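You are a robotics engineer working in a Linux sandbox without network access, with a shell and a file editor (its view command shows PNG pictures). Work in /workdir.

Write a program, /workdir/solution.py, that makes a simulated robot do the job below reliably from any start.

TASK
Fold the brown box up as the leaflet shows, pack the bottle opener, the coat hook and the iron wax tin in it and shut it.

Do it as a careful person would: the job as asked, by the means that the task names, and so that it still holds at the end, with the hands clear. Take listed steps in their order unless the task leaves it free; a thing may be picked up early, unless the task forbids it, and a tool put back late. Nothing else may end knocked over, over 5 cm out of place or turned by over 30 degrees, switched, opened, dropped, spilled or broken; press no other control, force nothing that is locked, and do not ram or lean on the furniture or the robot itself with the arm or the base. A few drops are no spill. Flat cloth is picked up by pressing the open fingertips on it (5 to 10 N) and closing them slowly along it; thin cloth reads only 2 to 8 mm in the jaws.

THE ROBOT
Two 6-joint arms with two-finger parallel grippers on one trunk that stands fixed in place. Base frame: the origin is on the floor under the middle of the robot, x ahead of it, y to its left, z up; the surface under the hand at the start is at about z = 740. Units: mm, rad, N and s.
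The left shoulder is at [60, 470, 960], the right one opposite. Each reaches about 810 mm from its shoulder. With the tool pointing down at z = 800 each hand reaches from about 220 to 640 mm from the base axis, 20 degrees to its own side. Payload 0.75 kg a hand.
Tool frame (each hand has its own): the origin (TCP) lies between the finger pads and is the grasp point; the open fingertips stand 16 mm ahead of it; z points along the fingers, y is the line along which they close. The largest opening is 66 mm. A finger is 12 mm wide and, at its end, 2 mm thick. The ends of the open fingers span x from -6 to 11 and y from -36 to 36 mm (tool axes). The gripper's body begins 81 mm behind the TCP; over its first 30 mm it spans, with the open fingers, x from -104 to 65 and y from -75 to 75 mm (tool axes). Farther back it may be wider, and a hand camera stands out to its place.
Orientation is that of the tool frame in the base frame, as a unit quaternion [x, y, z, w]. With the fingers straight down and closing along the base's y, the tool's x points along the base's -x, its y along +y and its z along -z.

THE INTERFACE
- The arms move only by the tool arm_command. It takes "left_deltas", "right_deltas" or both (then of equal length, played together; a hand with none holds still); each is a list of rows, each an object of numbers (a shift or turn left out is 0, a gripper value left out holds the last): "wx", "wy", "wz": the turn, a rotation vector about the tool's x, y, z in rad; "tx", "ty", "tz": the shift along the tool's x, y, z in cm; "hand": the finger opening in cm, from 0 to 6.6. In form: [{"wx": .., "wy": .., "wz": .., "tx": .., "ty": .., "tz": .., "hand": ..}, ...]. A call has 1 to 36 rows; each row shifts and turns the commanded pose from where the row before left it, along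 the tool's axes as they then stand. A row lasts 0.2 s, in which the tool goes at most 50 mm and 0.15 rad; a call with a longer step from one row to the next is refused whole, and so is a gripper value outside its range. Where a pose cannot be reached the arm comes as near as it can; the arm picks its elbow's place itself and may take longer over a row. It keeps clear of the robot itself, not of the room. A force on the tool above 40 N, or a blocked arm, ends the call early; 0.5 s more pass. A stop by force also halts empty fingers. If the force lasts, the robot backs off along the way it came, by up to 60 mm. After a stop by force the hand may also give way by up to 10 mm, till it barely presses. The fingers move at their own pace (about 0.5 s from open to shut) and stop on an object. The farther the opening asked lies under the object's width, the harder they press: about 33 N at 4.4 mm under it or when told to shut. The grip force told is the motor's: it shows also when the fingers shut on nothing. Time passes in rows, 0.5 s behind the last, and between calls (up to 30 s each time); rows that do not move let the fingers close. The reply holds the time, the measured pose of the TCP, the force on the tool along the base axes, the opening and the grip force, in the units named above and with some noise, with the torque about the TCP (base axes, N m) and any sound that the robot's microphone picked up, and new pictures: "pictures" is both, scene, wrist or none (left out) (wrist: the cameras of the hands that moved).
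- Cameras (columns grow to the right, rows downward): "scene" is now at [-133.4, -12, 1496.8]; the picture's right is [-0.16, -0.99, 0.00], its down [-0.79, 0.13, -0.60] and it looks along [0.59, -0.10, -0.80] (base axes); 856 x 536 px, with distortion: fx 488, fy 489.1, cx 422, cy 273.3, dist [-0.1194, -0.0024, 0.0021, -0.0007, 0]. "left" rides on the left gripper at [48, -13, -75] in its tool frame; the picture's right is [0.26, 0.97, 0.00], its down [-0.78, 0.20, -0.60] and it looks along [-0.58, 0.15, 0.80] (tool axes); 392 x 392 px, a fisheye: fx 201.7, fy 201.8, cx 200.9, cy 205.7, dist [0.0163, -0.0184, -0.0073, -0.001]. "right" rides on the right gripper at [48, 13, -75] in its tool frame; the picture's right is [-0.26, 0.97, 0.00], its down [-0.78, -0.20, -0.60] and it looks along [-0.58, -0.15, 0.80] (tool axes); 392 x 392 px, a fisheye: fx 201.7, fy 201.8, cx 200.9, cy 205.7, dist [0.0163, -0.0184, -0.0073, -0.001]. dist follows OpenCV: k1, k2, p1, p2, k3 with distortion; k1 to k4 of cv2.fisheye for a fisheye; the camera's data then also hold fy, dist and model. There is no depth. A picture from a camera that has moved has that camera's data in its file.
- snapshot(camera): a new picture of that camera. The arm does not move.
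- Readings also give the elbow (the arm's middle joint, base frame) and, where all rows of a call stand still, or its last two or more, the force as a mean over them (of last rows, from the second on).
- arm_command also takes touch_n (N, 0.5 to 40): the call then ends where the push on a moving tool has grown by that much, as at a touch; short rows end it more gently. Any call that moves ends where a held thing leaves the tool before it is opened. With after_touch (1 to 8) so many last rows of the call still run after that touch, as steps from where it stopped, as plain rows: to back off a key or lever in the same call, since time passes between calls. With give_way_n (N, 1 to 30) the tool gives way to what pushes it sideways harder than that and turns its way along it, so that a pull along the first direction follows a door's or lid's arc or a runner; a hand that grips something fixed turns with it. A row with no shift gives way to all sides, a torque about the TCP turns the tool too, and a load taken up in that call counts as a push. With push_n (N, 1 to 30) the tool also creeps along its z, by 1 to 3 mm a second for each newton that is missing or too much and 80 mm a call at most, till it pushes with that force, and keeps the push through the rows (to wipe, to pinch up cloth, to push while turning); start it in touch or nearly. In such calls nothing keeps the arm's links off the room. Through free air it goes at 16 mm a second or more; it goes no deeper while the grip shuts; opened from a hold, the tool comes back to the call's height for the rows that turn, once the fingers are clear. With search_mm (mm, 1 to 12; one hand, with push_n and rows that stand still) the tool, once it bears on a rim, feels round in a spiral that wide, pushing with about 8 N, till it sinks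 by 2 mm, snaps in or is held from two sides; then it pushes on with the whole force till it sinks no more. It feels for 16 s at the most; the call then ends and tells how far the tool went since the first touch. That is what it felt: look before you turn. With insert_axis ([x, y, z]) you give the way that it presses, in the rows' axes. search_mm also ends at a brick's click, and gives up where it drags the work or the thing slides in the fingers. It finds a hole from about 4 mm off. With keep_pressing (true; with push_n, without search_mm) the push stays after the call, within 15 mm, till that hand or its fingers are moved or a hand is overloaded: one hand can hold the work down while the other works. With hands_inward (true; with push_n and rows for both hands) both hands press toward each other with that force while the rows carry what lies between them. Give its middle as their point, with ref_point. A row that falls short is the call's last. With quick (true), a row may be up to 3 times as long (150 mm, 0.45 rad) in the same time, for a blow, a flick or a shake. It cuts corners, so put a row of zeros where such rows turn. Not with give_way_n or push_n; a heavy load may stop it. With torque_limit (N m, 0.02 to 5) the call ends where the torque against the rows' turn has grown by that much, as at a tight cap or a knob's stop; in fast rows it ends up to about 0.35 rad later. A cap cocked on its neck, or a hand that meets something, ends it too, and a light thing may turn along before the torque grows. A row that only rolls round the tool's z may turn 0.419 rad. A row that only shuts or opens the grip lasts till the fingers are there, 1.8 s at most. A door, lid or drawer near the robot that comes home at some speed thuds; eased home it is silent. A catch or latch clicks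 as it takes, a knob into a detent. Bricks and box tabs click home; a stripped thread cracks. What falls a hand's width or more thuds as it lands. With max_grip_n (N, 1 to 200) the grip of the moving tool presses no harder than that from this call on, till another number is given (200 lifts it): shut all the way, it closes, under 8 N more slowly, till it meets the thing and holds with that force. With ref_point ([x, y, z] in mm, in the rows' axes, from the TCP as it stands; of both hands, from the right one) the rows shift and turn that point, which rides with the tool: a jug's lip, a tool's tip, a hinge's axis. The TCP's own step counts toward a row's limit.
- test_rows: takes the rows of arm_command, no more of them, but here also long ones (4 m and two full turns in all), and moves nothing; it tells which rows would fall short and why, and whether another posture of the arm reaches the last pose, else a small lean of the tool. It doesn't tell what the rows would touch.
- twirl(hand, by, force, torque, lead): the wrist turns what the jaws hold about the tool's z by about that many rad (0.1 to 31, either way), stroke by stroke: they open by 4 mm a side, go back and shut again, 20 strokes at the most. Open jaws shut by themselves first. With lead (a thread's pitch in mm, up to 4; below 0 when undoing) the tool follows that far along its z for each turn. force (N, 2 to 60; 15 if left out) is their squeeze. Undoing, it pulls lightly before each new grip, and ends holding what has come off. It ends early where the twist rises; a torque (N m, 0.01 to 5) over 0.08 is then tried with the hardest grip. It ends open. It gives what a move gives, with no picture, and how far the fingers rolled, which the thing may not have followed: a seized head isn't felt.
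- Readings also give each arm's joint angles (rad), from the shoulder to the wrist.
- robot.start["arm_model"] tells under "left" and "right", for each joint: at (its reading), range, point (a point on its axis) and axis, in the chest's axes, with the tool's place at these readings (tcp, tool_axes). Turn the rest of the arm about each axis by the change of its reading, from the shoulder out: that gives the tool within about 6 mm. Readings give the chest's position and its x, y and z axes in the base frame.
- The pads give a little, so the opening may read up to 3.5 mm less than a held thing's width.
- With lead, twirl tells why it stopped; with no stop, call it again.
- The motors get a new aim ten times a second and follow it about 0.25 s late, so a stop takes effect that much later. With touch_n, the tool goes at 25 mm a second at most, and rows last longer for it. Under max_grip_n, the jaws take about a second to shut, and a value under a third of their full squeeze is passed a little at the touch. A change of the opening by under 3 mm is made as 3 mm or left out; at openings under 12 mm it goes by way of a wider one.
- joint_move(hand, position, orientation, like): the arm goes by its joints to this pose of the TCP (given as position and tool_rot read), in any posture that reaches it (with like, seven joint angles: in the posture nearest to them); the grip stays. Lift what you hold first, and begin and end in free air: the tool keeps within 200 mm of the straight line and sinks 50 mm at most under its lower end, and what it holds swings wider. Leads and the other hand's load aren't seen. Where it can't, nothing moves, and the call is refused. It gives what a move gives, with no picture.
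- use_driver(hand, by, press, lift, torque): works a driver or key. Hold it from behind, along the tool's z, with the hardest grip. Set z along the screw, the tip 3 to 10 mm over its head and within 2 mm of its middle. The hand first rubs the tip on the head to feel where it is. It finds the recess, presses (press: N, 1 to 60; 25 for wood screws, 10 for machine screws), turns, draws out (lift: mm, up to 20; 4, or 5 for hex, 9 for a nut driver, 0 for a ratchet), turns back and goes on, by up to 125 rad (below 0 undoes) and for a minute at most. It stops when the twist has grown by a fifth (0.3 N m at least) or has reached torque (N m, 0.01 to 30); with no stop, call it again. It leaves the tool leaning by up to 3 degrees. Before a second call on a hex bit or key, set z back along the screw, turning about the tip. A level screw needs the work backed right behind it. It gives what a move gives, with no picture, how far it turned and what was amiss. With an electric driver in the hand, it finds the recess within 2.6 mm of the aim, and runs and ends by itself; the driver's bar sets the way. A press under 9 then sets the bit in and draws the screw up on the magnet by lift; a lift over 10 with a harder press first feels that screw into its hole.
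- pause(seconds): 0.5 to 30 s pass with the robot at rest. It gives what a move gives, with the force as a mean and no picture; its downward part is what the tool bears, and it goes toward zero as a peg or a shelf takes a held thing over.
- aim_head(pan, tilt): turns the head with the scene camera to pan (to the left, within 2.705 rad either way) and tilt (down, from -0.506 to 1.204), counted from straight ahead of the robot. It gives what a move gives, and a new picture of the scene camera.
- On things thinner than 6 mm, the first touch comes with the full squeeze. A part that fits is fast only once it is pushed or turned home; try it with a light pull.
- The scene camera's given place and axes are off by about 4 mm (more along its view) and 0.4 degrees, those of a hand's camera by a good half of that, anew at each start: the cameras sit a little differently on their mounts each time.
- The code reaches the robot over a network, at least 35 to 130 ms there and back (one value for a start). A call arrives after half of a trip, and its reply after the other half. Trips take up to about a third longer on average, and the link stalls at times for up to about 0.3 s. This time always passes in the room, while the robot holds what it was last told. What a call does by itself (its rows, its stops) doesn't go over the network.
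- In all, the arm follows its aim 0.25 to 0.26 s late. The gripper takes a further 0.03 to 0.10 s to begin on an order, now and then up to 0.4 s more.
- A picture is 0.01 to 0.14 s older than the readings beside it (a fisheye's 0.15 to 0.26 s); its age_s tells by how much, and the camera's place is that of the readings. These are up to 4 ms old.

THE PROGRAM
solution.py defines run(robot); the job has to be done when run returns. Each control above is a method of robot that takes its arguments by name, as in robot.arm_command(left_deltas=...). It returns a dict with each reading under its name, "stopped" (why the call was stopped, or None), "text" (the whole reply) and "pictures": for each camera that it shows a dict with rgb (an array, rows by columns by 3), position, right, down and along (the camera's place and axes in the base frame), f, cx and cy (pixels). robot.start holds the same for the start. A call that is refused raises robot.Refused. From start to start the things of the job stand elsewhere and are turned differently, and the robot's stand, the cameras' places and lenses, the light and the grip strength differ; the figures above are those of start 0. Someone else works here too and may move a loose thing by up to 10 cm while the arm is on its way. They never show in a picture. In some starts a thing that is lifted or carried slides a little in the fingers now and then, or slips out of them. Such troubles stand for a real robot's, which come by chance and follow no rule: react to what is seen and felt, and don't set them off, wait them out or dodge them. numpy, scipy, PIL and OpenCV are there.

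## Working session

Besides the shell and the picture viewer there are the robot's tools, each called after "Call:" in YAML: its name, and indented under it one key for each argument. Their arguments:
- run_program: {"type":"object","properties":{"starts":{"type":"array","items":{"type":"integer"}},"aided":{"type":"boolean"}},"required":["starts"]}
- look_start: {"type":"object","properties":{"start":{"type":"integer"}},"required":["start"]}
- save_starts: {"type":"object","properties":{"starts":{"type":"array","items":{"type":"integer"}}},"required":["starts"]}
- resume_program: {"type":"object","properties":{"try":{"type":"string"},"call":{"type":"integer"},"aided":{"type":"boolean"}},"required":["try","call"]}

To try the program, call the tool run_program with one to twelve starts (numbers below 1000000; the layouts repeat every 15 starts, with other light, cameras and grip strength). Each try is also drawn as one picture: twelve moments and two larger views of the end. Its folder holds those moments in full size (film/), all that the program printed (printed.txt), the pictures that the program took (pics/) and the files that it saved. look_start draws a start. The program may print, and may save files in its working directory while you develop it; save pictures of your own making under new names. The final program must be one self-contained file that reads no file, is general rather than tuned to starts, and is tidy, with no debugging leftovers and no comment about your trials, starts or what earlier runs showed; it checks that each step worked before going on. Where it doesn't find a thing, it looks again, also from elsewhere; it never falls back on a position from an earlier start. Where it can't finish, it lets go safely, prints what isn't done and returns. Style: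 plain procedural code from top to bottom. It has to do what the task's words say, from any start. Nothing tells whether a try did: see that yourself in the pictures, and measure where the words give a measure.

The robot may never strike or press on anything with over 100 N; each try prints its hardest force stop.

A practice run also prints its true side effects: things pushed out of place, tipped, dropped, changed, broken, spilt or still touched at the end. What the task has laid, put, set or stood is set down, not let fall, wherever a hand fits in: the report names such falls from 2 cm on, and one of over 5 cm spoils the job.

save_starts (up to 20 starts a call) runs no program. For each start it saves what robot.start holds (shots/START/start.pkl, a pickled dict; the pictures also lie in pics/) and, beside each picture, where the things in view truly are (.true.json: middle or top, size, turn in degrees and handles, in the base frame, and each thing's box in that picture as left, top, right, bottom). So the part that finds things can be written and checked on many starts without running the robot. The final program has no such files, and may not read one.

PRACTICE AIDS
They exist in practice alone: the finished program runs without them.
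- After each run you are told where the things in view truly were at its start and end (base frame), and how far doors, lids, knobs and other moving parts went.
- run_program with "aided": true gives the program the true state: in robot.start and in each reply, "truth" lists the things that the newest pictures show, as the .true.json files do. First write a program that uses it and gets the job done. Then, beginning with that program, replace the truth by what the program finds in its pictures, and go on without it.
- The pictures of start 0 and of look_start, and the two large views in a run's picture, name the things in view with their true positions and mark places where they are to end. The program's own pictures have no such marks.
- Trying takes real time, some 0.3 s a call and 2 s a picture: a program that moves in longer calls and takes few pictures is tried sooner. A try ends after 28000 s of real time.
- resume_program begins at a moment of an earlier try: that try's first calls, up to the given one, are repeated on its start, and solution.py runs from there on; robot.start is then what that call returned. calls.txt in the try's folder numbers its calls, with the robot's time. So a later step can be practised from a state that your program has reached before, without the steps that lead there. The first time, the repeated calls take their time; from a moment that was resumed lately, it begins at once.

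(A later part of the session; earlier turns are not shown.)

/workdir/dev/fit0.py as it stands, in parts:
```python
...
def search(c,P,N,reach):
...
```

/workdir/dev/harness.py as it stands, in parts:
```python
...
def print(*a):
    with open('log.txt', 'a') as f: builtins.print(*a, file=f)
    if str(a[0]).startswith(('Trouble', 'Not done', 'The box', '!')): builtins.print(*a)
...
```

```bash
cd /workdir && echo ==2012; grep -n "FAULT" -B8 -A40 runs/087_start2012/log.txt | cut -c1-220; echo ==2011;  grep -n "FAULT" -B6 -A22 runs/087_start2011/log.txt | cut -c1-220
```

```text
==2012
272-#616 seen 197 0.002 0.62 [345.9  42.3   1.2] box=347,41,0/1/0
273-#622 gripped 15.6 
274-#627 set 15.6 [-2.2 -4.2 -0.9] 
275-#633 inside 0.89 [296.9  38.3  91. ] [299.8  45.4  91.2] 
276-#636 seen 254 0.009 0.90 [343.2  41.8   1. ] back:39.0 
277-#637 found coat 0.85 [ 530.  -331.     1.5] iron 0.83 [ 462.5 -229.   160. ] 
278-#640 close 0.89 [ 528.5 -332.5    5. ] 
279-#645 gripped 4.4 
280:FAULT ('drop', 'coat hook', 0.9)
281-Trouble in packing the things: the right hand cannot reach [395.  39. 921.]
282-#649 where ['pack_things:1387', 'pack:1367', 'carry_thing:1349', 'rise:314', 'move:282', 'plan:265'] box=347,40,0/0/0
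283-#655 seen 243 0.011 0.87 [343.   40.6   0.4] back:38.7 
284-#656 found iron 0.83 [ 462.5 -229.   160. ] coat 0.12 [429.5 -23.5 181. ] 
285-#659 found iron 0.65 [ 456.5 -227.5  280. ] coat 0.21 [ 440. -460.   72.] 
286-#662 found iron 0.92 [ 458. -229.  310.] coat 0.19 [435.5 119.  254.5] 
287-#665 found iron 0.90 [ 459.5 -226.   200. ] coat 0.14 [ 479. -448.   48.] 
288-#668 found iron 0.85 [ 459.5 -232.   280. ] coat 0.14 [ 290.  -286.   265.5] 
289-#680 inside 0.55 [412.5  26.1 297.5] [374.   44.9 -89.6] box=371,47,0/1/0 back=36.0 lid=-0.6
290-#683 seen 243 0.012 0.87 [367.4  47.2   0.8] back:36.1 
291-#684 found iron 0.83 [ 462.5 -229.   160. ] coat 0.12 [279.5  14.   93. ] 
292-#687 found iron 0.65 [ 456.5 -227.5  280. ] coat 0.20 [ 438.5 -460.    69. ] 
293-#690 found iron 0.92 [ 458. -229.  304.] coat 0.13 [ 602. -388.  333.] 
294-#693 found iron 0.91 [ 458. -226.  320.] coat 0.14 [ 479. -448.   48.] 
295-#696 found iron 0.82 [ 459.5 -230.5  280. ] coat 0.14 [ 291.5 -286.   264. ] 
296-#709 seen 219 0.005 0.63 [344.5  40.1   0.6] box=346,39,0/0/0
297-#715 gripped 1.8 box=343,7,0/21/0 back=33.3 nbe=83.2 far=90.0
298-#720 set 1.8 [-2.7 -0.   3.4] box=303,51,0/0/0 far=89.2
299-#726 inside 0.79 [334.5  28.6 292.5] [375.4  44.4 -89.4] box=304,51,0/1/0
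300-#729 seen 131 0.117 0.84 [346.1  51.1   0.3] back:0.4 
301-#729 seen 256 0.009 0.87 [299.9  51.3   0.7] back:32.9 
302-Trouble in packing the things: the left arm was stopped on its way
303-#731 where ['pack_things:1387', 'pack:1364', 'place_box:1537', 'place_box:787', 'carry_box:771', 'move:282', 'send:1546', 'send:236'] 
304-#737 seen 256 0.008 0.87 [299.9  51.3   0.7] back:32.9 
305-#738 found iron 0.82 [ 462.5 -229.   280. ] coat 0.12 [383. -13. 181.] 
306-#741 found iron 0.67 [ 456.5 -227.5  280. ] coat 0.19 [ 440. -460.   72.] 
307-#744 found iron 0.91 [ 458. -229.  160.] coat 0.26 [435.5 119.  246.5] 
308-#747 found iron 0.90 [ 458. -226.   50.] coat 0.14 [ 480.5 -448.    46.5] 
309-#750 found iron 0.88 [ 459.5 -230.5  280. ] coat 0.13 [ 291.5 -287.5  265.5] 
310-Trouble in packing the things: the left arm was stopped on its way
311-#756 where ['pack_things:1387', 'pack:1364', 'place_box:1537', 'place_box:787', 'carry_box:771', 'move:282', 'send:1546', 'send:236'] 
312-#762 seen 248 0.008 0.87 [300.   51.3   0.7] back:32.9 
313-#763 found iron 0.83 [ 462.5 -229.   160. ] coat 0.12 [383. -13. 181.] 
314-#766 found iron 0.66 [ 456.5 -229.   280. ] coat 0.22 [ 441.5 -460.    72. ] 
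315-#769 found iron 0.93 [ 458. -229.  304.] coat 0.23 [434.  119.  246.5] 
316-#772 found iron 0.90 [ 458. -226.  320.] coat 0.14 [ 479.  -446.5   48. ] 
317-#775 found iron 0.81 [ 458.  -230.5  280. ] coat 0.14 [ 291.5 -284.5  264. ] 
318-Trouble in packing the things: the left arm was stopped on its way
319-#781 where ['pack_things:1387', 'pack:1364', 'place_box:1537', 'place_box:787', 'carry_box:771', 'move:282', 'send:1546', 'send:236'] 
320-#787 seen 250 0.009 0.87 [299.9  51.3   0.7] back:32.8 
==2011
256-MARK 10 call=562 t=1055 box=364,82,0/0/0 back=40.2 front=89.5 inner=98.9 nbe=93.2 nfe=89.6 nw=90.4 near=89.1 flap=58.2 fbe=92.6 ffe=89.6 fw=87.1 far=88.7 top=80.2
257-#564 seen 355 0.010 0.95 [363.4  86.7   1. ] back:42.5 
258-#565 found bott 0.94 [ 428. -136.  235.] coat 0.84 [ 584.  -230.5  326.5] iron 0.81 [ 384.5 -274.   160. ] 
259-#568 close 0.98 [ 429.5 -137.5  235. ] 
260-#578 seen 186 0.004 0.65 [346.2  44.4   0.3] box=345,39,0/0/0 back=39.4
261-#584 gripped 15.5 
262:FAULT ('drop', 'bottle opener', 0.35)
263-#592 inside 0.31 [351.2  65.9   1.5] [300.1  48.2  90.3] 
264-#595 seen 267 0.012 0.96 [345.4  43.7   0.9] back:41.1 
265-#596 found coat 0.85 [ 584.  -230.5  328. ] iron 0.83 [ 384.5 -274.   154. ] bott 0.45 [ 326.  -437.5  187. ] 
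266-#599 found iron 0.58 [ 381.5 -271.    80. ] bott 0.47 [ 374.  -439.   353.5] coat 0.27 [ 336.5 -433.   156.5] 
267-#602 found coat 0.94 [ 588.5 -232.   326.5] iron 0.78 [ 383.  -272.5   80. ] bott 0.46 [ 779. -436.  355.] 
268-#605 found iron 0.83 [ 383.  -272.5   43. ] coat 0.60 [ 587. -232.  320.] bott 0.45 [ 404.  -443.5  187. ] 
269-#608 found iron 0.75 [ 381.5 -277.   280. ] bott 0.47 [ 455.  -434.5  185.5] coat 0.35 [ 366.5 -451.   353.5] 
270-Trouble in packing the things: the bottle opener is not to be seen
271-#611 where ['pack_things:1387', 'pack:1360', 'seek:1309'] 
272-#617 seen 289 0.013 0.95 [345.6  43.6   1. ] back:41.1 
273-#618 found coat 0.85 [ 584.  -230.5  326.5] iron 0.82 [ 384.5 -274.   317. ] bott 0.45 [ 326.  -437.5  187. ] 
274-#621 found iron 0.57 [ 383.  -272.5   77. ] bott 0.47 [ 375.5 -439.   353.5] coat 0.28 [ 338.  -434.5  155. ] 
275-#624 found coat 0.94 [ 587.  -232.   326.5] iron 0.82 [ 383. -274.   80.] bott 0.46 [ 501.5 -439.   353.5] 
276-#627 found iron 0.83 [ 383.  -272.5   40. ] coat 0.62 [ 587.  -230.5  323. ] bott 0.44 [ 408.5 -443.5  187. ] 
277-#630 found iron 0.72 [ 383. -277.   80.] bott 0.47 [ 476.  -433.   185.5] coat 0.43 [ 359.  -449.5   -1.5] 
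278-Trouble in packing the things: the bottle opener is not to be seen
279-#633 where ['pack_things:1387', 'pack:1360', 'seek:1309'] 
280-#639 seen 281 0.014 0.96 [346.   43.6   1. ] back:41.0 
281-#640 found coat 0.85 [ 584.  -230.5  326.5] iron 0.83 [ 384.5 -274.   160. ] bott 0.44 [ 326.  -437.5  187. ] 
282-#643 found iron 0.58 [ 381.5 -271.    80. ] bott 0.47 [ 375.5 -439.   353.5] coat 0.27 [ 338.  -434.5  155. ] 
283-#646 found coat 0.94 [ 588.5 -232.   326.5] iron 0.82 [ 383. -274.   80.] bott 0.46 [ 503.  -439.   353.5] 
284-#649 found iron 0.82 [ 383.  -272.5  320. ] coat 0.61 [ 587.  -230.5  323. ] bott 0.45 [ 407.  -443.5  187. ] 
```

```bash
cd /workdir && sed -n 150,330p runs/087_start2016/log.txt | grep -v "^ [0-9]*[lr] " | cut -c1-240 | head -70; grep -n "cannot reach" -B3 -A3 runs/087_start2019/log.txt | cut -c1-200 | head -40
```

```text
#286 seen 268 0.012 0.94 [360.4 217.    1.7] far:86.3 box=360,221,0/1/0 fbe=-6.2 ffe=-6.3 far=85.1
CURL far inset 28 stage 1 fold 86 lean 0
#297 held fbe=-25.6 ffe=-25.6 far=145.4
#302 seen 264 0.012 0.94 [358.1 217.9   1.5] far:87.8 box=358,222,0/1/0 fbe=-9.9 ffe=-10.0 far=86.5
MARK 4 call=302 t=520 
#305 seen 263 0.013 0.94 [358.2 217.9   1.5] 
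#314 seen 207 0.011 0.77 [375.2 116.4   1. ] box=375,119,1/1/0
#322 ear 2.3 box=377,119,0/0/0 ffe=147.6 far=91.0
#330 ear 2.3 box=376,119,1/1/1 back=-0.9 fbe=157.3 ffe=85.7 far=89.3
#343 ear 2.3 box=376,119,2/1/1 nfe=147.4 near=89.6 fbe=93.1 far=87.1
#351 ear 2.3 box=375,119,1/1/0 nbe=157.8 nfe=86.9
MARK 5 call=357 t=670 box=375,118,1/1/0 back=-0.0 nbe=93.4 nfe=86.9 near=88.0 fbe=93.1 ffe=85.7 far=87.0
#360 seen 341 0.009 0.88 [376.  115.3   1.3] top:-0.7 
#369 seen 339 0.010 0.78 [367.7 170.1  -0. ] box=367,174,1/0/0
CURL top inset 10 stage 0 fold -1 lean 0
   tips 2.661824183944873 -0.16819422445621512 -3.2/1.40
#387 seen 333 0.009 0.94 [370.9 172.9  -2.5] top:10.9 box=370,177,1/-3/0 inner=-1.0 top=11.6
CURL top inset 10 stage 0 fold 11 lean 0
   tips 2.655575330494571 0.15821569291460946 -2.8/0.66
#399 held box=375,179,0/-6/0
#404 seen 351 0.011 0.94 [376.4 174.7  -5.2] top:15.1 box=376,178,1/-6/0
#427 seen 334 0.015 0.88 [376.3 175.6  -5.3] front:48.8 front=45.7 inner=1.4 nfe=86.9 ffe=87.1 top=17.7
MARK 6 call=427 t=792 
#430 seen 328 0.015 0.88 [376.3 175.6  -5.3] 
#439 seen 317 0.007 0.77 [368.3  98.5   0.5] box=368,101,1/0/0
 452 stop [1.6, 1.3, 2.6] [369.6, 151.1, 757.4] [375.1, 29.7, 777.4]
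 453 joint_move [1.3, -5.1, 15.5] [369.7, 151.2, 756.9] [375.1, 30.0, 777.4] []
 454 joint_move [0.5, -0.1, 2.9] [369.9, 151.2, 757.5] [375.1, 30.0, 777.1] ['stopped (right hand): the held thing left the tool; the commanded pose is now the measured one']
#479 seen 358 0.007 0.91 [377.3  84.9   0.4] front:53.1 
Trouble in locking the front wall: the front wall does not stand
#479 where ['lock_front:1011'] 
#486 seen 436 0.008 0.95 [376.2  85.4   0. ] 
#495 seen 343 0.009 0.75 [368.8  98.1  -0.5] box=368,101,1/-1/0
Trouble in locking the front wall: the right hand cannot reach [368.  19. 755.]
#510 where ['lock_front:1002', 'roll_front:942', 'move:282', 'plan:265'] 
 513 joint_move [3.1, -2.1, -2.0] [358.6, 214.7, 843.8] [329.6, -398.3, 995.0] []
 514 joint_move [0.2, -1.0, -3.2] [326.0, 398.7, 989.5] [329.2, -398.5, 994.6] []
#517 seen 359 0.009 0.96 [356.8 108.5  -1.1] 
#526 seen 320 0.006 0.75 [369.7  97.9   0.1] 
 536 stop [0.1, 1.1, 3.7] [370.4, 149.8, 757.4] [375.2, 26.0, 784.2]
 537 joint_move [-1.2, 0.2, 18.7] [370.5, 149.6, 756.9] [375.2, 25.8, 784.1] []
 538 joint_move [-0.7, -0.3, 20.8] [370.5, 149.6, 756.9] [375.3, 25.8, 782.3] []
Trouble in locking the front wall: the right hand cannot reach [370.  19. 755.]
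#544 where ['lock_front:1002', 'roll_front:942', 'move:282', 'plan:265'] 
 547 joint_move [3.4, -3.0, -3.0] [363.7, 213.5, 844.9] [329.5, -398.3, 995.3] []
 548 joint_move [0.0, -0.5, -1.7] [325.4, 398.6, 989.7] [329.3, -398.9, 994.8] []
#551 seen 349 0.009 0.96 [355.6 109.5  -0.8] 
#560 seen 320 0.006 0.75 [368.9  99.8   0.3] 
 569 stop [0.2, 0.5, 5.1] [369.6, 151.5, 757.5] [376.3, 22.6, 790.9]
 570 joint_move [-0.3, -0.6, 20.5] [369.4, 151.7, 756.6] [376.3, 22.6, 790.8] []
 571 joint_move [-2.4, -1.1, 20.9] [369.5, 151.9, 756.5] [376.3, 22.6, 790.6] []
Trouble in locking the front wall: the right hand cannot reach [369.  21. 755.]
#578 where ['lock_front:1002', 'roll_front:942', 'move:282', 'plan:265'] 
 581 joint_move [3.4, -1.7, -3.1] [361.4, 219.4, 844.4] [329.7, -397.8, 995.1] []
 582 joint_move [-0.1, -0.4, -2.2] [326.4, 398.9, 990.0] [329.3, -398.0, 994.9] []
#585 seen 346 0.009 0.96 [356.1 114.6  -0.4] 
182- 434r [0 -67 15] e[45 -35 0] F12 g37.1/20 nfe=104.9 ffe=104.9 top=37.7
183- 435r [0 -67 15] e[45 -35 0] F11 g37.1/20 
184- 436r [-1 -61 17] e[45 -40 0] F8 g37.8/21 inner=11.2 nfe=90.6 ffe=90.8 top=34.2
185:Trouble in locking the front wall: the right hand cannot reach [331.  76. 755.]
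186-#436 where ['lock_front:1002', 'roll_front:942', 'move:282', 'plan:265'] 
187- 437r [-1 -61 17] e[-26 -17 120] F-1 g61.9/0 box=373,111,0/5/0 front=52.0 inner=1.3 nfe=87.3 far=86.5 top=17.9
188- 438l [0 42 6] e[2 71 88] F-3 g28.0/0 box=363,116,0/4/0
```

```bash
cd /workdir && ls runs/087_start2012/pics | sed -n 150,200p | tr '\n' ' '; tail -12 runs/087_start2012/printed.txt; grep -n "FAULT" -A30 runs/087_start2023/log.txt | cut -c1-200
```

```text
490_scene.png 491_left.json 491_left.png 506_scene.json 506_scene.png 507_left.json 507_left.png 509_scene.json 509_scene.png 510_left.json 510_left.png 518_scene.json 518_scene.png 519_left.json 519_left.png 538_scene.json 538_scene.png 539_left.json 539_left.png 557_scene.json 557_scene.png 558_left.json 558_left.png 571_scene.json 571_scene.png 572_left.json 572_left.png 587_scene.json 587_scene.png 588_left.json 588_left.png 590_scene.json 590_scene.png 591_left.json 591_left.png 599_scene.json 599_scene.png 600_left.json 600_left.png 619_scene.json 619_scene.png 621_scene.json 621_scene.png 622_left.json 622_left.png 642_scene.json 642_scene.png 644_scene.json 644_scene.png 645_scene.json 645_scene.png Trouble in packing the things: the right hand cannot reach [395.  39. 921.]
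Trouble in packing the things: the left arm was stopped on its way
Trouble in packing the things: the left arm was stopped on its way
Trouble in packing the things: the left arm was stopped on its way
Trouble in packing the things: the left arm was stopped on its way
Trouble in packing the things: the left arm was stopped on its way
Not done: packing the things
292:FAULT ('moved', 'shut_lid', 1, (35, -50, 3))
293- 685l [0 209 66] e[-1 -2 1] F3 g65.8/0 box=341,25,0/0/0 back=28.0 lid=-2.1 flap=73.8
294- 686l [0 149 66] e[7 8 1] F8 g65.8/0 box=356,-16,2/1/1 back=29.4 front=90.5 lid=-1.0 flap=95.5
295- 687l [-0 109 66] e[24 25 -3] F10 g66.0/0 box=365,-31,13/0/10 back=9.8 lid=37.3
296- 688l [-0 89 66] e[31 36 -3] F15 g66.0/1 box=372,-40,14/0/10
297- 689 stop [1.5, 2.3, 0.7] [406.8, 123.7, 807.2] [412.8, -146.7, 783.3]
298- 689l [-0 67 66] e[40 51 -3] F1 g65.8/0 box=378,-50,0/0/0 back=3.5 lid=32.6 flap=97.9 stopped in row 3 (left hand): the force on the tool passed its limit at 40 N (the readings are from after the 
299-Trouble in shutting the lid: the left arm was stopped on its way
300-#689 where ['shut_lid:1120', 'tuck_lid:1093', 'move:282', 'send:1546', 'send:236'] 
301- 690r [0 -83 38] e[24 -110 89] F-2 g66.0/0 box=381,-64,0/1/0 back=10.8 front=89.5 lid=19.7 flap=75.5
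302- 691l [-0 67 66] e[29 143 28] F-4 g65.8/0 box=381,-65,0/1/0 back=12.3 lid=14.8 flap=58.3
303-#695 seen 94 0.133 0.78 [385.4  -1.5  -0.1] back:53.8 lid:5.1 
304-#695 seen 271 0.014 0.87 [385.  -61.2   1.8] back:13.6 lid:14.5 
305- 698l [-92 0 27] e[0 0 -1] F-1 g2.0/17 box=380,-65,1/1/0
306- 699l [-92 0 28] e[-0 -1 -0] F0 g2.2/17 box=341,33,1/-2/0
307- 700l [-92 0 28] e[0 -1 1] F-3 g23.8/0 box=341,33,0/-2/0
308-#704 seen 154 0.007 0.67 [343.1  36.1  -1.7] 
309- 710l [0 209 66] e[1 1 4] F2 g65.8/0 box=341,34,0/-2/0 back=10.7 lid=12.6
310- 711l [-0 149 66] e[5 9 -2] F5 g66.0/0 box=342,29,2/-2/1 front=90.5 lid=17.5 flap=91.4
311- 712l [0 109 66] e[17 30 -9] F8 g66.0/0 box=354,12,13/-1/10 back=9.7 lid=28.4 flap=92.5
312- 713 stop [0.4, 2.3, 0.9] [372.7, 178.8, 802.0] [369.3, -96.7, 780.3]
313- 713l [-0 89 66] e[28 43 -8] F1 g65.8/0 box=358,2,0/-2/0 back=1.0 lid=27.4 flap=95.4 stopped in row 3 (left hand): the force on the tool passed its limit at 40 N (the readings are from after the s
314-Trouble in shutting the lid: the left arm was stopped on its way
315-#713 where ['shut_lid:1120', 'tuck_lid:1092', 'move:282', 'send:1546', 'send:236'] 
316- 714r [-0 -83 38] e[23 -104 86] F-3 g66.0/0 box=360,-9,0/-2/0 back=5.8 front=89.5 lid=19.1 flap=84.1
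317- 715l [-0 89 66] e[22 133 24] F-4 g65.8/0 box=360,-10,0/-1/0 back=8.2 lid=14.8 flap=58.3
318-#719 seen 130 0.091 0.84 [365.8  37.4  -1.5] back:19.9 lid:35.5 
319-#719 seen 294 0.011 0.89 [363.7  -6.   -1.2] back:3.8 lid:21.1 
320- 722l [-92 0 27] e[-1 0 -1] F0 g2.0/16 box=358,-9,0/-2/0
321- 723l [-92 0 28] e[1 -0 -1] F-3 g2.2/17 box=342,34,0/-2/0
322-#728 seen 214 0.004 0.68 [344.8  37.   -2.4] 
```

```bash
cd /workdir && awk '/^MARK 6/{p=1} p' runs/087_start2016/log.txt | sed -n 1,75p | cut -c1-200
```

```text
MARK 6 call=427 t=792 
#430 seen 328 0.015 0.88 [376.3 175.6  -5.3] 
#439 seen 317 0.007 0.77 [368.3  98.5   0.5] box=368,101,1/0/0
 443r [-0 -183 136] e[0 -0 -0] F2 g55.1/0 box=368,102,0/0/0
 444r [0 -183 59] e[1 0 1] F2 g55.1/0 
 445r [0 -152 51] e[-1 1 1] F2 g55.1/0 
 446r [0 -68 53] e[-0 -1 0] F-2 g60.4/0 front=90.6 inner=7.0 nfe=90.1 ffe=91.1 top=33.6
 447r [-0 -63 47] e[1 0 3] F4 g56.4/0 inner=11.1 nfe=90.9 ffe=92.5 top=50.8
 448r [-0 -60 40] e[2 1 4] F4 g51.5/1 inner=10.2 nfe=90.1 ffe=94.1 far=87.3 top=73.4
 449r [-0 -59 32] e[3 2 3] F3 g46.2/1 inner=11.0 near=89.7 far=89.9 top=93.7
 450r [-0 -60 25] e[2 5 7] F6 g41.2/1 inner=15.6 ffe=93.2 top=98.3
 451r [-0 -62 19] e[2 4 7] F9 g34.6/2 inner=32.0 ffe=92.1
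 452 stop [1.6, 1.3, 2.6] [369.6, 151.1, 757.4] [375.1, 29.7, 777.4]
 452r [-0 -66 15] e[2 4 6] F5 g25.4/4 inner=52.2 ffe=90.6 stopped in row 4 (right hand): the held thing left the tool; the commanded pose is now the measured one
 453 joint_move [1.3, -5.1, 15.5] [369.7, 151.2, 756.9] [375.1, 30.0, 777.4] []
 454 joint_move [0.5, -0.1, 2.9] [369.9, 151.2, 757.5] [375.1, 30.0, 777.1] ['stopped (right hand): the held thing left the tool; the commanded pose is now the measured one']
 455r [-0 -66 15] e[2 4 6] F2 g25.1/4 
 456r [-0 -67 15] e[3 3 6] F4 g20.1/20 box=368,104,0/1/0 front=89.6 inner=61.1 ffe=89.6 top=96.9
 457r [-0 -69 16] e[2 4 9] F-5 g18.8/18 box=368,103,2/0/1 back=1.1 front=88.7 inner=63.4 top=96.0
 458r [0 -70 15] e[7 5 16] F1 g18.5/17 box=372,102,4/1/3 back=2.6
 459r [-0 -70 16] e[9 -0 11] F-3 g17.8/15 box=375,98,2/1/0 back=-0.1
 460r [0 -70 15] e[10 2 16] F3 g17.8/16 box=376,100,3/1/2 back=1.6
 461r [-0 -70 16] e[9 -1 12] F-3 g16.8/14 box=376,99,1/0/0 back=-0.7 inner=64.4 top=95.3
 462r [0 -71 15] e[10 2 18] F5 g16.5/21 box=377,100,3/0/2 back=1.6
 463r [-0 -71 16] e[9 -1 15] F-2 g15.8/21 box=375,99,1/0/0 back=-0.5 inner=65.4 top=94.6
 464r [0 -71 15] e[12 2 19] F4 g15.8/21 box=378,101,1/0/1 back=0.7
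 465r [-0 -71 16] e[10 1 17] F1 g14.9/20 box=376,100,1/0/0 back=-0.6
 466r [0 -72 15] e[11 2 19] F4 g15.2/21 box=378,101,0/0/0
 467r [0 -72 15] e[10 2 19] F0 g14.9/21 box=377,101,1/0/0 inner=66.2
 469r [0 -72 15] e[10 1 19] F-1 g14.9/9 box=377,100,1/0/0 top=93.8
 470r [0 -72 10] e[11 2 22] F18 g15.5/9 box=377,100,0/0/0
 471r [-0 -72 6] e[11 3 21] F19 g17.8/10 inner=67.0
 472r [0 -72 6] e[10 1 13] F3 g35.6/1 box=377,98,0/0/0 inner=57.3
 473r [-3 -72 86] e[10 -1 15] F-2 g35.6/0 box=376,88,1/0/0 front=52.2 inner=38.1 nfe=87.1 near=88.1 ffe=87.2 far=87.1 top=56.9
#479 seen 358 0.007 0.91 [377.3  84.9   0.4] front:53.1 
Trouble in locking the front wall: the front wall does not stand
#479 where ['lock_front:1011'] 
#486 seen 436 0.008 0.95 [376.2  85.4   0. ] 
#495 seen 343 0.009 0.75 [368.8  98.1  -0.5] box=368,101,1/-1/0
 499r [0 -182 136] e[-2 -0 -0] F2 g55.1/0 box=368,101,0/-1/0
 500r [0 -182 59] e[-1 1 1] F2 g55.1/0 box=369,101,0/-1/0
 501r [0 -152 51] e[1 -1 0] F3 g55.1/0 box=369,100,0/-1/0
 502r [-0 -68 53] e[-0 -2 0] F-5 g60.7/1 front=69.5
 503r [-0 -62 47] e[0 -3 -2] F3 g57.8/3 front=67.8 inner=39.1
 504r [-0 -60 40] e[2 -4 -4] F2 g52.1/3 front=65.3 inner=48.3 top=64.0
 505r [-0 -59 32] e[2 -6 -3] F2 g48.5/8 inner=47.4 top=63.3
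 506r [-0 -60 25] e[2 -3 0] F4 g46.9/18 front=70.1 inner=59.5 top=55.6
 507r [-0 -62 19] e[2 0 5] F6 g46.9/17 front=72.7 inner=61.7 nfe=88.3 ffe=90.1 far=88.6
 508r [0 -67 15] e[3 3 7] F8 g45.5/20 front=74.0 inner=69.7 near=89.2 far=89.6 top=51.4
 509r [0 -67 15] e[3 3 7] F8 g45.5/20 
 510r [-0 -56 17] e[2 -4 7] F4 g45.9/20 front=75.7 inner=67.7 ffe=88.2 far=87.7 top=47.3
Trouble in locking the front wall: the right hand cannot reach [368.  19. 755.]
#510 where ['lock_front:1002', 'roll_front:942', 'move:282', 'plan:265'] 
 511r [-0 -56 17] e[1 -15 120] F-2 g66.0/0 back=0.3 front=52.1 inner=39.0 nfe=87.0 near=87.9 ffe=87.1
 512l [0 42 6] e[-12 65 85] F-3 g27.4/0 box=356,111,0/-1/0 front=50.1 far=80.1
 513 joint_move [3.1, -2.1, -2.0] [358.6, 214.7, 843.8] [329.6, -398.3, 995.0] []
 514 joint_move [0.2, -1.0, -3.2] [326.0, 398.7, 989.5] [329.2, -398.5, 994.6] []
#517 seen 359 0.009 0.96 [356.8 108.5  -1.1] 
 518l [-92 0 102] e[-2 0 -2] F1 g44.6/0 
 519l [-92 0 27] e[-0 -1 3] F2 g44.6/0 
 520l [-92 0 27] e[1 1 -1] F4 g2.0/21 box=357,111,0/-1/0 near=89.7
 521l [-92 0 28] e[-0 1 1] F2 g2.3/13 box=367,102,1/0/1
 522l [-92 0 28] e[1 -0 0] F1 g24.4/0 box=369,101,0/0/0 near=88.1
 523l [-92 0 103] e[1 -0 -1] F-3 g24.4/0 
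#526 seen 320 0.006 0.75 [369.7  97.9   0.1] 
 527l [0 42 96] e[1 0 0] F-3 g5.0/0 
 528l [0 42 18] e[2 0 2] F2 g5.0/0 
 529l [-0 42 6] e[0 0 -1] F23 g5.0/0 
 530r [0 -183 137] e[1 -0 2] F2 g55.1/0 
 531r [0 -182 59] e[-2 0 0] F2 g55.1/0 
 532r [-0 -153 51] e[0 -1 1] F2 g55.1/0 
 533r [0 -68 53] e[-0 -1 -2] F-4 g60.7/2 front=68.3
 534r [-0 -63 47] e[-0 -3 -2] F6 g58.7/6 front=66.7 inner=40.8 top=52.9
 535r [-0 -60 40] e[1 -4 -3] F4 g51.8/4 front=65.5 inner=53.0 ffe=91.6 far=86.2 top=59.2
 536 stop [0.1, 1.1, 3.7] [370.4, 149.8, 757.4] [375.2, 26.0, 784.2]
```

```bash
cd /workdir && awk '/^MARK 6/{p=1} p' runs/086_start2001/log.txt | sed -n 1,45p | cut -c1-200; for d in runs/08[2-7]_*; do [ -f $d/log.txt ] && echo "$d $(grep '^MARK 5' $d/log.txt | grep -o '\(near\|far\|nfe\|ffe\)=[0-9.]*' | tr '\n' ' ') $(grep -c 'Trouble in locking' $d/log.txt)"; done
```

```text
MARK 6 call=328 t=609 
#331 seen 271 0.012 0.89 [369.3 173.6  -2.9] 
#340 seen 309 0.007 0.78 [365.5 100.6  -0. ] box=368,104,0/0/0
 344r [-0 -182 136] e[-3 0 -2] F1 g54.3/0 
 345r [-0 -183 60] e[-0 -1 1] F3 g54.3/0 
 346r [0 -152 52] e[1 1 1] F4 g54.3/0 
 347r [-0 -68 53] e[1 -0 3] F-2 g60.0/0 front=90.6 inner=9.5 nfe=90.2 ffe=91.3 top=29.4
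 348r [-0 -63 47] e[1 0 3] F4 g56.2/0 inner=11.4 nfe=92.1 ffe=93.3 top=49.6
 349r [-0 -60 40] e[2 2 4] F5 g51.3/0 nfe=94.0 ffe=95.8 far=86.6 top=70.9
 350r [-0 -59 32] e[3 3 4] F6 g46.0/0 near=89.5 ffe=94.3 far=89.5 top=91.3
 351r [-0 -60 25] e[3 3 6] F7 g41.0/1 inner=17.9 nfe=92.2 near=90.5 ffe=92.3 far=90.5 top=98.0
 352 stop [-0.9, 2.6, 5.5] [367.6, 154.6, 757.5] [373.4, 34.3, 782.9]
 352r [-0 -62 19] e[3 3 8] F4 g33.1/3 inner=33.8 stopped in row 3 (right hand): the held thing left the tool; the commanded pose is now the measured one
 353 joint_move [-0.5, -4.1, 15.2] [367.7, 154.4, 757.2] [373.5, 34.7, 782.9] []
 354 joint_move [-0.8, -3.5, 17.1] [367.7, 154.4, 757.1] [373.5, 34.5, 782.8] []
 355r [-0 -62 19] e[3 3 7] F7 g32.7/1 box=368,105,0/0/0 inner=34.7 nfe=90.5 ffe=90.5
 356 stop [0.4, 0.2, 2.3] [368.1, 153.9, 757.3] [373.1, 31.7, 778.3]
 356r [-0 -67 15] e[2 3 7] F3 g24.3/4 inner=53.0 stopped in row 4 (right hand): the held thing left the tool; the commanded pose is now the measured one
 357 joint_move [-0.6, -3.5, 15.7] [368.1, 154.3, 756.9] [373.1, 32.6, 778.2] []
 358 joint_move [-0.7, -3.3, 17.2] [368.2, 154.3, 756.8] [373.1, 32.2, 778.0] []
 359r [-0 -67 15] e[2 4 7] F8 g23.9/2 inner=53.8
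 360r [-0 -66 15] e[3 2 7] F10 g20.1/31 box=368,106,0/0/0 inner=60.5 nfe=89.6 ffe=89.6 top=96.8
 361r [-0 -69 16] e[2 3 7] F-1 g16.3/33 front=88.6 inner=77.5 top=86.3
 362r [0 -71 15] e[2 4 9] F7 g16.3/33 inner=80.2 near=88.8 far=88.8 top=84.2
 363r [-0 -71 16] e[2 2 9] F1 g9.5/19 front=89.9 inner=108.4 top=71.7
 364r [0 -74 15] e[2 4 9] F7 g8.7/18 inner=99.8 top=80.6 heard: click, click
 365r [-0 -75 15] e[2 5 9] F0 g8.7/17 
 367r [-0 -75 15] e[2 5 9] F-1 g8.7/17 
 368r [-0 -75 10] e[3 5 14] F18 g8.7/17 
 369r [-0 -75 6] e[3 5 18] F25 g8.7/17 
 370r [-0 -75 6] e[-0 -2 -0] F2 g27.0/0 inner=97.5 top=81.6
 371r [-6 -75 86] e[-2 -0 -1] F-3 g27.0/0 box=367,106,0/0/0
#377 seen 422 0.014 0.90 [365.4 103.   -0.2] front:90.3 
MARK 7 call=377 t=692 box=367,106,0/0/0 front=89.5 inner=97.5 nbe=93.3 nfe=89.6 near=88.8 fbe=92.0 ffe=89.6 far=88.8 top=81.6
#380 seen 417 0.014 0.90 [365.4 103.2  -0.2] near wing:-1.0 
#389 seen 403 0.010 0.79 [383.8  68.5   0.1] box=385,72,0/0/0
CURL near wing inset 22 stage 0 fold -1 lean 0
 393l [-98 212 2] e[-0 0 -0] F20 g65.7/1 box=385,72,1/0/0
 394l [-98 212 2] e[-0 -0 -0] F12 g66.1/2 
 395l [-98 212 2] e[-1 -0 -0] F12 g66.1/2 
 396l [-98 212 2] e[-1 -0 0] F11 g66.1/1 
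 397l [-98 212 1] e[-1 -0 0] F13 g66.1/2 
 398l [-98 212 1] e[-1 -0 -0] F11 g66.1/2 
 399l [-98 212 1] e[-1 -0 -0] F10 g66.1/2 
 400l [-98 212 1] e[-1 -0 -0] F11 g66.1/1 
runs/082_start1013 nfe=86.3 near=89.5 ffe=86.1 far=87.5  1
runs/082_start1017  0
runs/082_start1019 nfe=85.7 near=87.6 ffe=85.8 far=86.7  1
runs/082_start1028 nfe=87.0 near=88.2 ffe=87.4 far=88.2  0
runs/082_start1029 nfe=85.2 near=88.8 ffe=86.7 far=87.8  0
runs/082_start1030 nfe=86.3 near=89.6 ffe=86.6 far=88.3  0
runs/082_start1046 nfe=86.9 near=90.4 ffe=86.7 far=88.7  0
runs/082_start1049 nfe=86.2 near=88.6 ffe=85.1 far=87.6  0
runs/082_start1052 nfe=86.7 near=88.6 ffe=87.1 far=86.2  0
runs/082_start1053 nfe=86.5 near=87.6 ffe=86.9 far=88.8  0
runs/082_start30 nfe=86.6 near=89.0 ffe=85.3 far=87.7  0
runs/082_start40 nfe=86.5 near=90.7 ffe=86.7 far=89.1  1
runs/083_start1000 nfe=86.1 near=88.1 ffe=87.0 far=85.7  0
runs/083_start1017 nfe=86.2 near=87.9 ffe=86.8 far=88.0  0
runs/083_start1032 nfe=86.3 near=87.2 ffe=85.5 far=87.0  0
runs/083_start1035 nfe=86.6 near=86.5 ffe=86.7 far=87.8  0
runs/083_start1046 nfe=87.0 near=87.3 ffe=86.9 far=88.0  0
runs/083_start1049 nfe=86.6 near=87.6 ffe=85.9 far=87.1  0
runs/083_start11 nfe=86.9 near=85.9 ffe=85.2 far=87.9  0
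runs/083_start30 nfe=87.0 near=89.3 ffe=86.2 far=86.0  0
runs/084_start1046  0
runs/085_start1046  0
runs/086_start1017 nfe=86.6 near=88.0 ffe=87.1 far=88.1  0
runs/086_start1046 nfe=86.7 near=85.6 ffe=86.1 far=88.1  0
runs/086_start2000 nfe=85.6 near=86.4 ffe=87.2 far=87.4  0
runs/086_start2001 nfe=86.2 near=87.1 ffe=86.3 far=85.8  0
runs/086_start2002 nfe=86.3 near=87.3 ffe=85.6 far=87.1  0
runs/086_start2003 nfe=87.1 near=87.6 ffe=86.9 far=88.1  0
runs/086_start2004 nfe=86.4 near=87.9 ffe=84.2 far=86.0  0
runs/086_start2007 nfe=86.9 near=87.3 ffe=86.3 far=88.2  0
runs/087_start2010 nfe=86.9 near=87.3 ffe=86.3 far=88.4  0
runs/087_start2011 nfe=87.0 near=87.6 ffe=85.8 far=86.0  0
runs/087_start2012 nfe=86.6 near=87.2 ffe=85.1 far=87.4  0
runs/087_start2013  0
runs/087_start2014 nfe=86.8 near=87.7 ffe=85.2 far=86.8  0
runs/087_start2016 nfe=86.9 near=88.0 ffe=85.7 far=87.0  6
runs/087_start2019 nfe=86.8 near=88.0 ffe=86.9 far=87.3  1
runs/087_start2020 nfe=85.9 near=89.0 ffe=86.2 far=87.2  0
runs/087_start2023 nfe=86.3 near=88.5 ffe=87.3 far=86.5  0
runs/087_start2024 nfe=87.2 near=88.3 ffe=86.2 far=86.7  0
```

```bash
cd /workdir && python3 - <<'E'
import re,glob
for d in sorted(glob.glob('/workdir/runs/08[2-7]_*')):
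    try: t=open(d+'/log.txt').read()
    except: continue
    m=re.search(r'MARK 6.*?(MARK 7|Trouble in lock|$)',t,re.S)
    if not m: continue
    s=m[0]
    g=[(float(a),int(b)) for a,b in re.findall(r'\d+r .*? g([\d.]+)/(\d+)',s)]
    sq=[x for x in g if x[0]<22 and x[1]>10]
    stops=len(re.findall('left the tool',s)); jm=len(re.findall(r'joint_move.*left the tool',s))
    gr=re.findall(r'gripped ([\d.]+)',t)
    print(d[14:], max([b for a,b in g] or [0]), ' '.join(f'{a:.0f}' for a,b in sq), '| stops',stops,jm, '| clicks', s.count('click'), m[1][:7], gr)
E
```

```text
082_start1013 5  | stops 3 0 | clicks 0 Trouble ['15.6', '4.8', '4.5', '47.4']
082_start1019 6  | stops 4 0 | clicks 0 Trouble ['15.5', '4.3', '47.1']
082_start1028 29 22 19 19 12 8 8 | stops 1 0 | clicks 2 MARK 7 ['15.6', '4.5', '4.3', '46.4']
082_start1029 33 20 18 18 11 9 9 9 9 9 | stops 1 0 | clicks 2 MARK 7 ['15.5', '4.3', '47.5']
082_start1030 21 21 20 20 19 20 15 16 13 14 12 12 8 | stops 2 0 | clicks 2 MARK 7 ['15.6', '4.6', '47.4']
082_start1046 30 21 15 15 9 8 | stops 2 0 | clicks 2 MARK 7 ['15.5']
082_start1049 30 21 19 20 13 14 9 8 | stops 1 0 | clicks 2 MARK 7 ['15.6']
082_start1052 29 20 18 19 13 14 10 9 9 | stops 1 0 | clicks 2 MARK 7 ['15.7', '4.3', '47.3']
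082_start1053 33 21 16 16 11 9 8 8 8 9 | stops 2 0 | clicks 2 MARK 7 ['15.5', '4.3', '46.2']
082_start30 32 20 15 15 9 8 8 8 8 | stops 0 0 | clicks 2 MARK 7 ['15.5']
082_start40 3  | stops 2 0 | clicks 0 Trouble ['15.6', '4.6', '47.5']
083_start1000 29 16 15 11 10 9 9 | stops 3 0 | clicks 2 MARK 7 ['15.7', '4.3', '46.3']
083_start1017 33 21 17 17 10 9 8 | stops 1 0 | clicks 2 MARK 7 ['15.5', '4.3', '47.3']
083_start1032 33 20 17 18 11 8 8 | stops 0 0 | clicks 2 MARK 7 ['15.5', '4.3', '46.5']
083_start1035 29 21 19 19 13 14 9 9 | stops 1 0 | clicks 2 MARK 7 ['15.5', '4.3', '47.2']
083_start1046 32 20 18 17 10 9 8 | stops 0 0 | clicks 2 MARK 7 ['15.5', '4.5', '4.5', '47.7']
083_start1049 30 18 18 11 8 8 | stops 2 0 | clicks 2 MARK 7 ['15.6', '4.3', '47.5']
083_start11 23 22 20 20 18 19 15 16 12 13 9 8 | stops 2 0 | clicks 2 MARK 7 ['15.8', '4.5', '4.5', '47.8']
083_start30 33 20 16 16 9 8 8 8 8 | stops 0 0 | clicks 2 MARK 7 ['15.5', '4.4', '47.4']
086_start1017 31 20 17 17 10 10 9 8 8 8 | stops 1 0 | clicks 2 MARK 7 ['15.5', '4.3', '4.3', '47.3']
086_start1046 31 22 16 15 9 8 8 8 8 | stops 2 0 | clicks 2 MARK 7 ['15.5', '4.5', '4.5', '0.0', '46.7']
086_start2000 32 21 16 16 11 10 10 | stops 2 0 | clicks 2 MARK 7 ['15.5', '4.4', '47.5']
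086_start2001 33 20 16 16 10 9 9 9 9 9 | stops 2 0 | clicks 2 MARK 7 ['15.6', '4.6', '4.6', '47.5']
086_start2002 32 22 15 14 11 11 10 10 9 9 | stops 1 0 | clicks 2 MARK 7 ['15.4', '4.3', '47.6']
086_start2003 33 21 15 14 10 9 9 9 9 9 | stops 1 0 | clicks 2 MARK 7 ['15.4', '4.8', '4.5', '47.3']
086_start2004 32 22 16 14 9 9 | stops 1 0 | clicks 2 MARK 7 ['15.6', '4.3', '47.2']
086_start2007 30 20 18 19 13 14 9 9 | stops 1 0 | clicks 2 MARK 7 ['15.5', '4.4', '46.4']
087_start2010 33 21 19 19 12 12 9 8 | stops 1 0 | clicks 2 MARK 7 ['15.4', '4.3', '47.2']
087_start2011 32 20 18 18 11 11 9 9 9 9 9 | stops 2 0 | clicks 2 MARK 7 ['15.5']
087_start2012 27 22 19 19 13 13 9 9 | stops 0 0 | clicks 2 MARK 7 ['15.6', '4.4', '1.8']
087_start2014 33 21 19 19 11 9 8 8 8 | stops 1 0 | clicks 2 MARK 7 ['15.6', '4.4', '47.1']
087_start2016 21 20 19 18 18 18 17 16 16 16 15 15 15 | stops 2 1 | clicks 0 Trouble []
087_start2019 21  | stops 0 0 | clicks 0 Trouble ['15.7', '4.5', '47.2']
087_start2020 25 19 20 15 15 11 8 9 | stops 2 0 | clicks 2 MARK 7 ['15.6', '4.5', '47.4']
087_start2023 32 21 15 15 11 10 10 9 9 | stops 2 0 | clicks 2 MARK 7 ['15.6', '4.2', '4.4', '47.2']
087_start2024 30 21 13 8 8 | stops 2 1 | clicks 2 MARK 7 ['15.5', '4.4', '47.4']
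```

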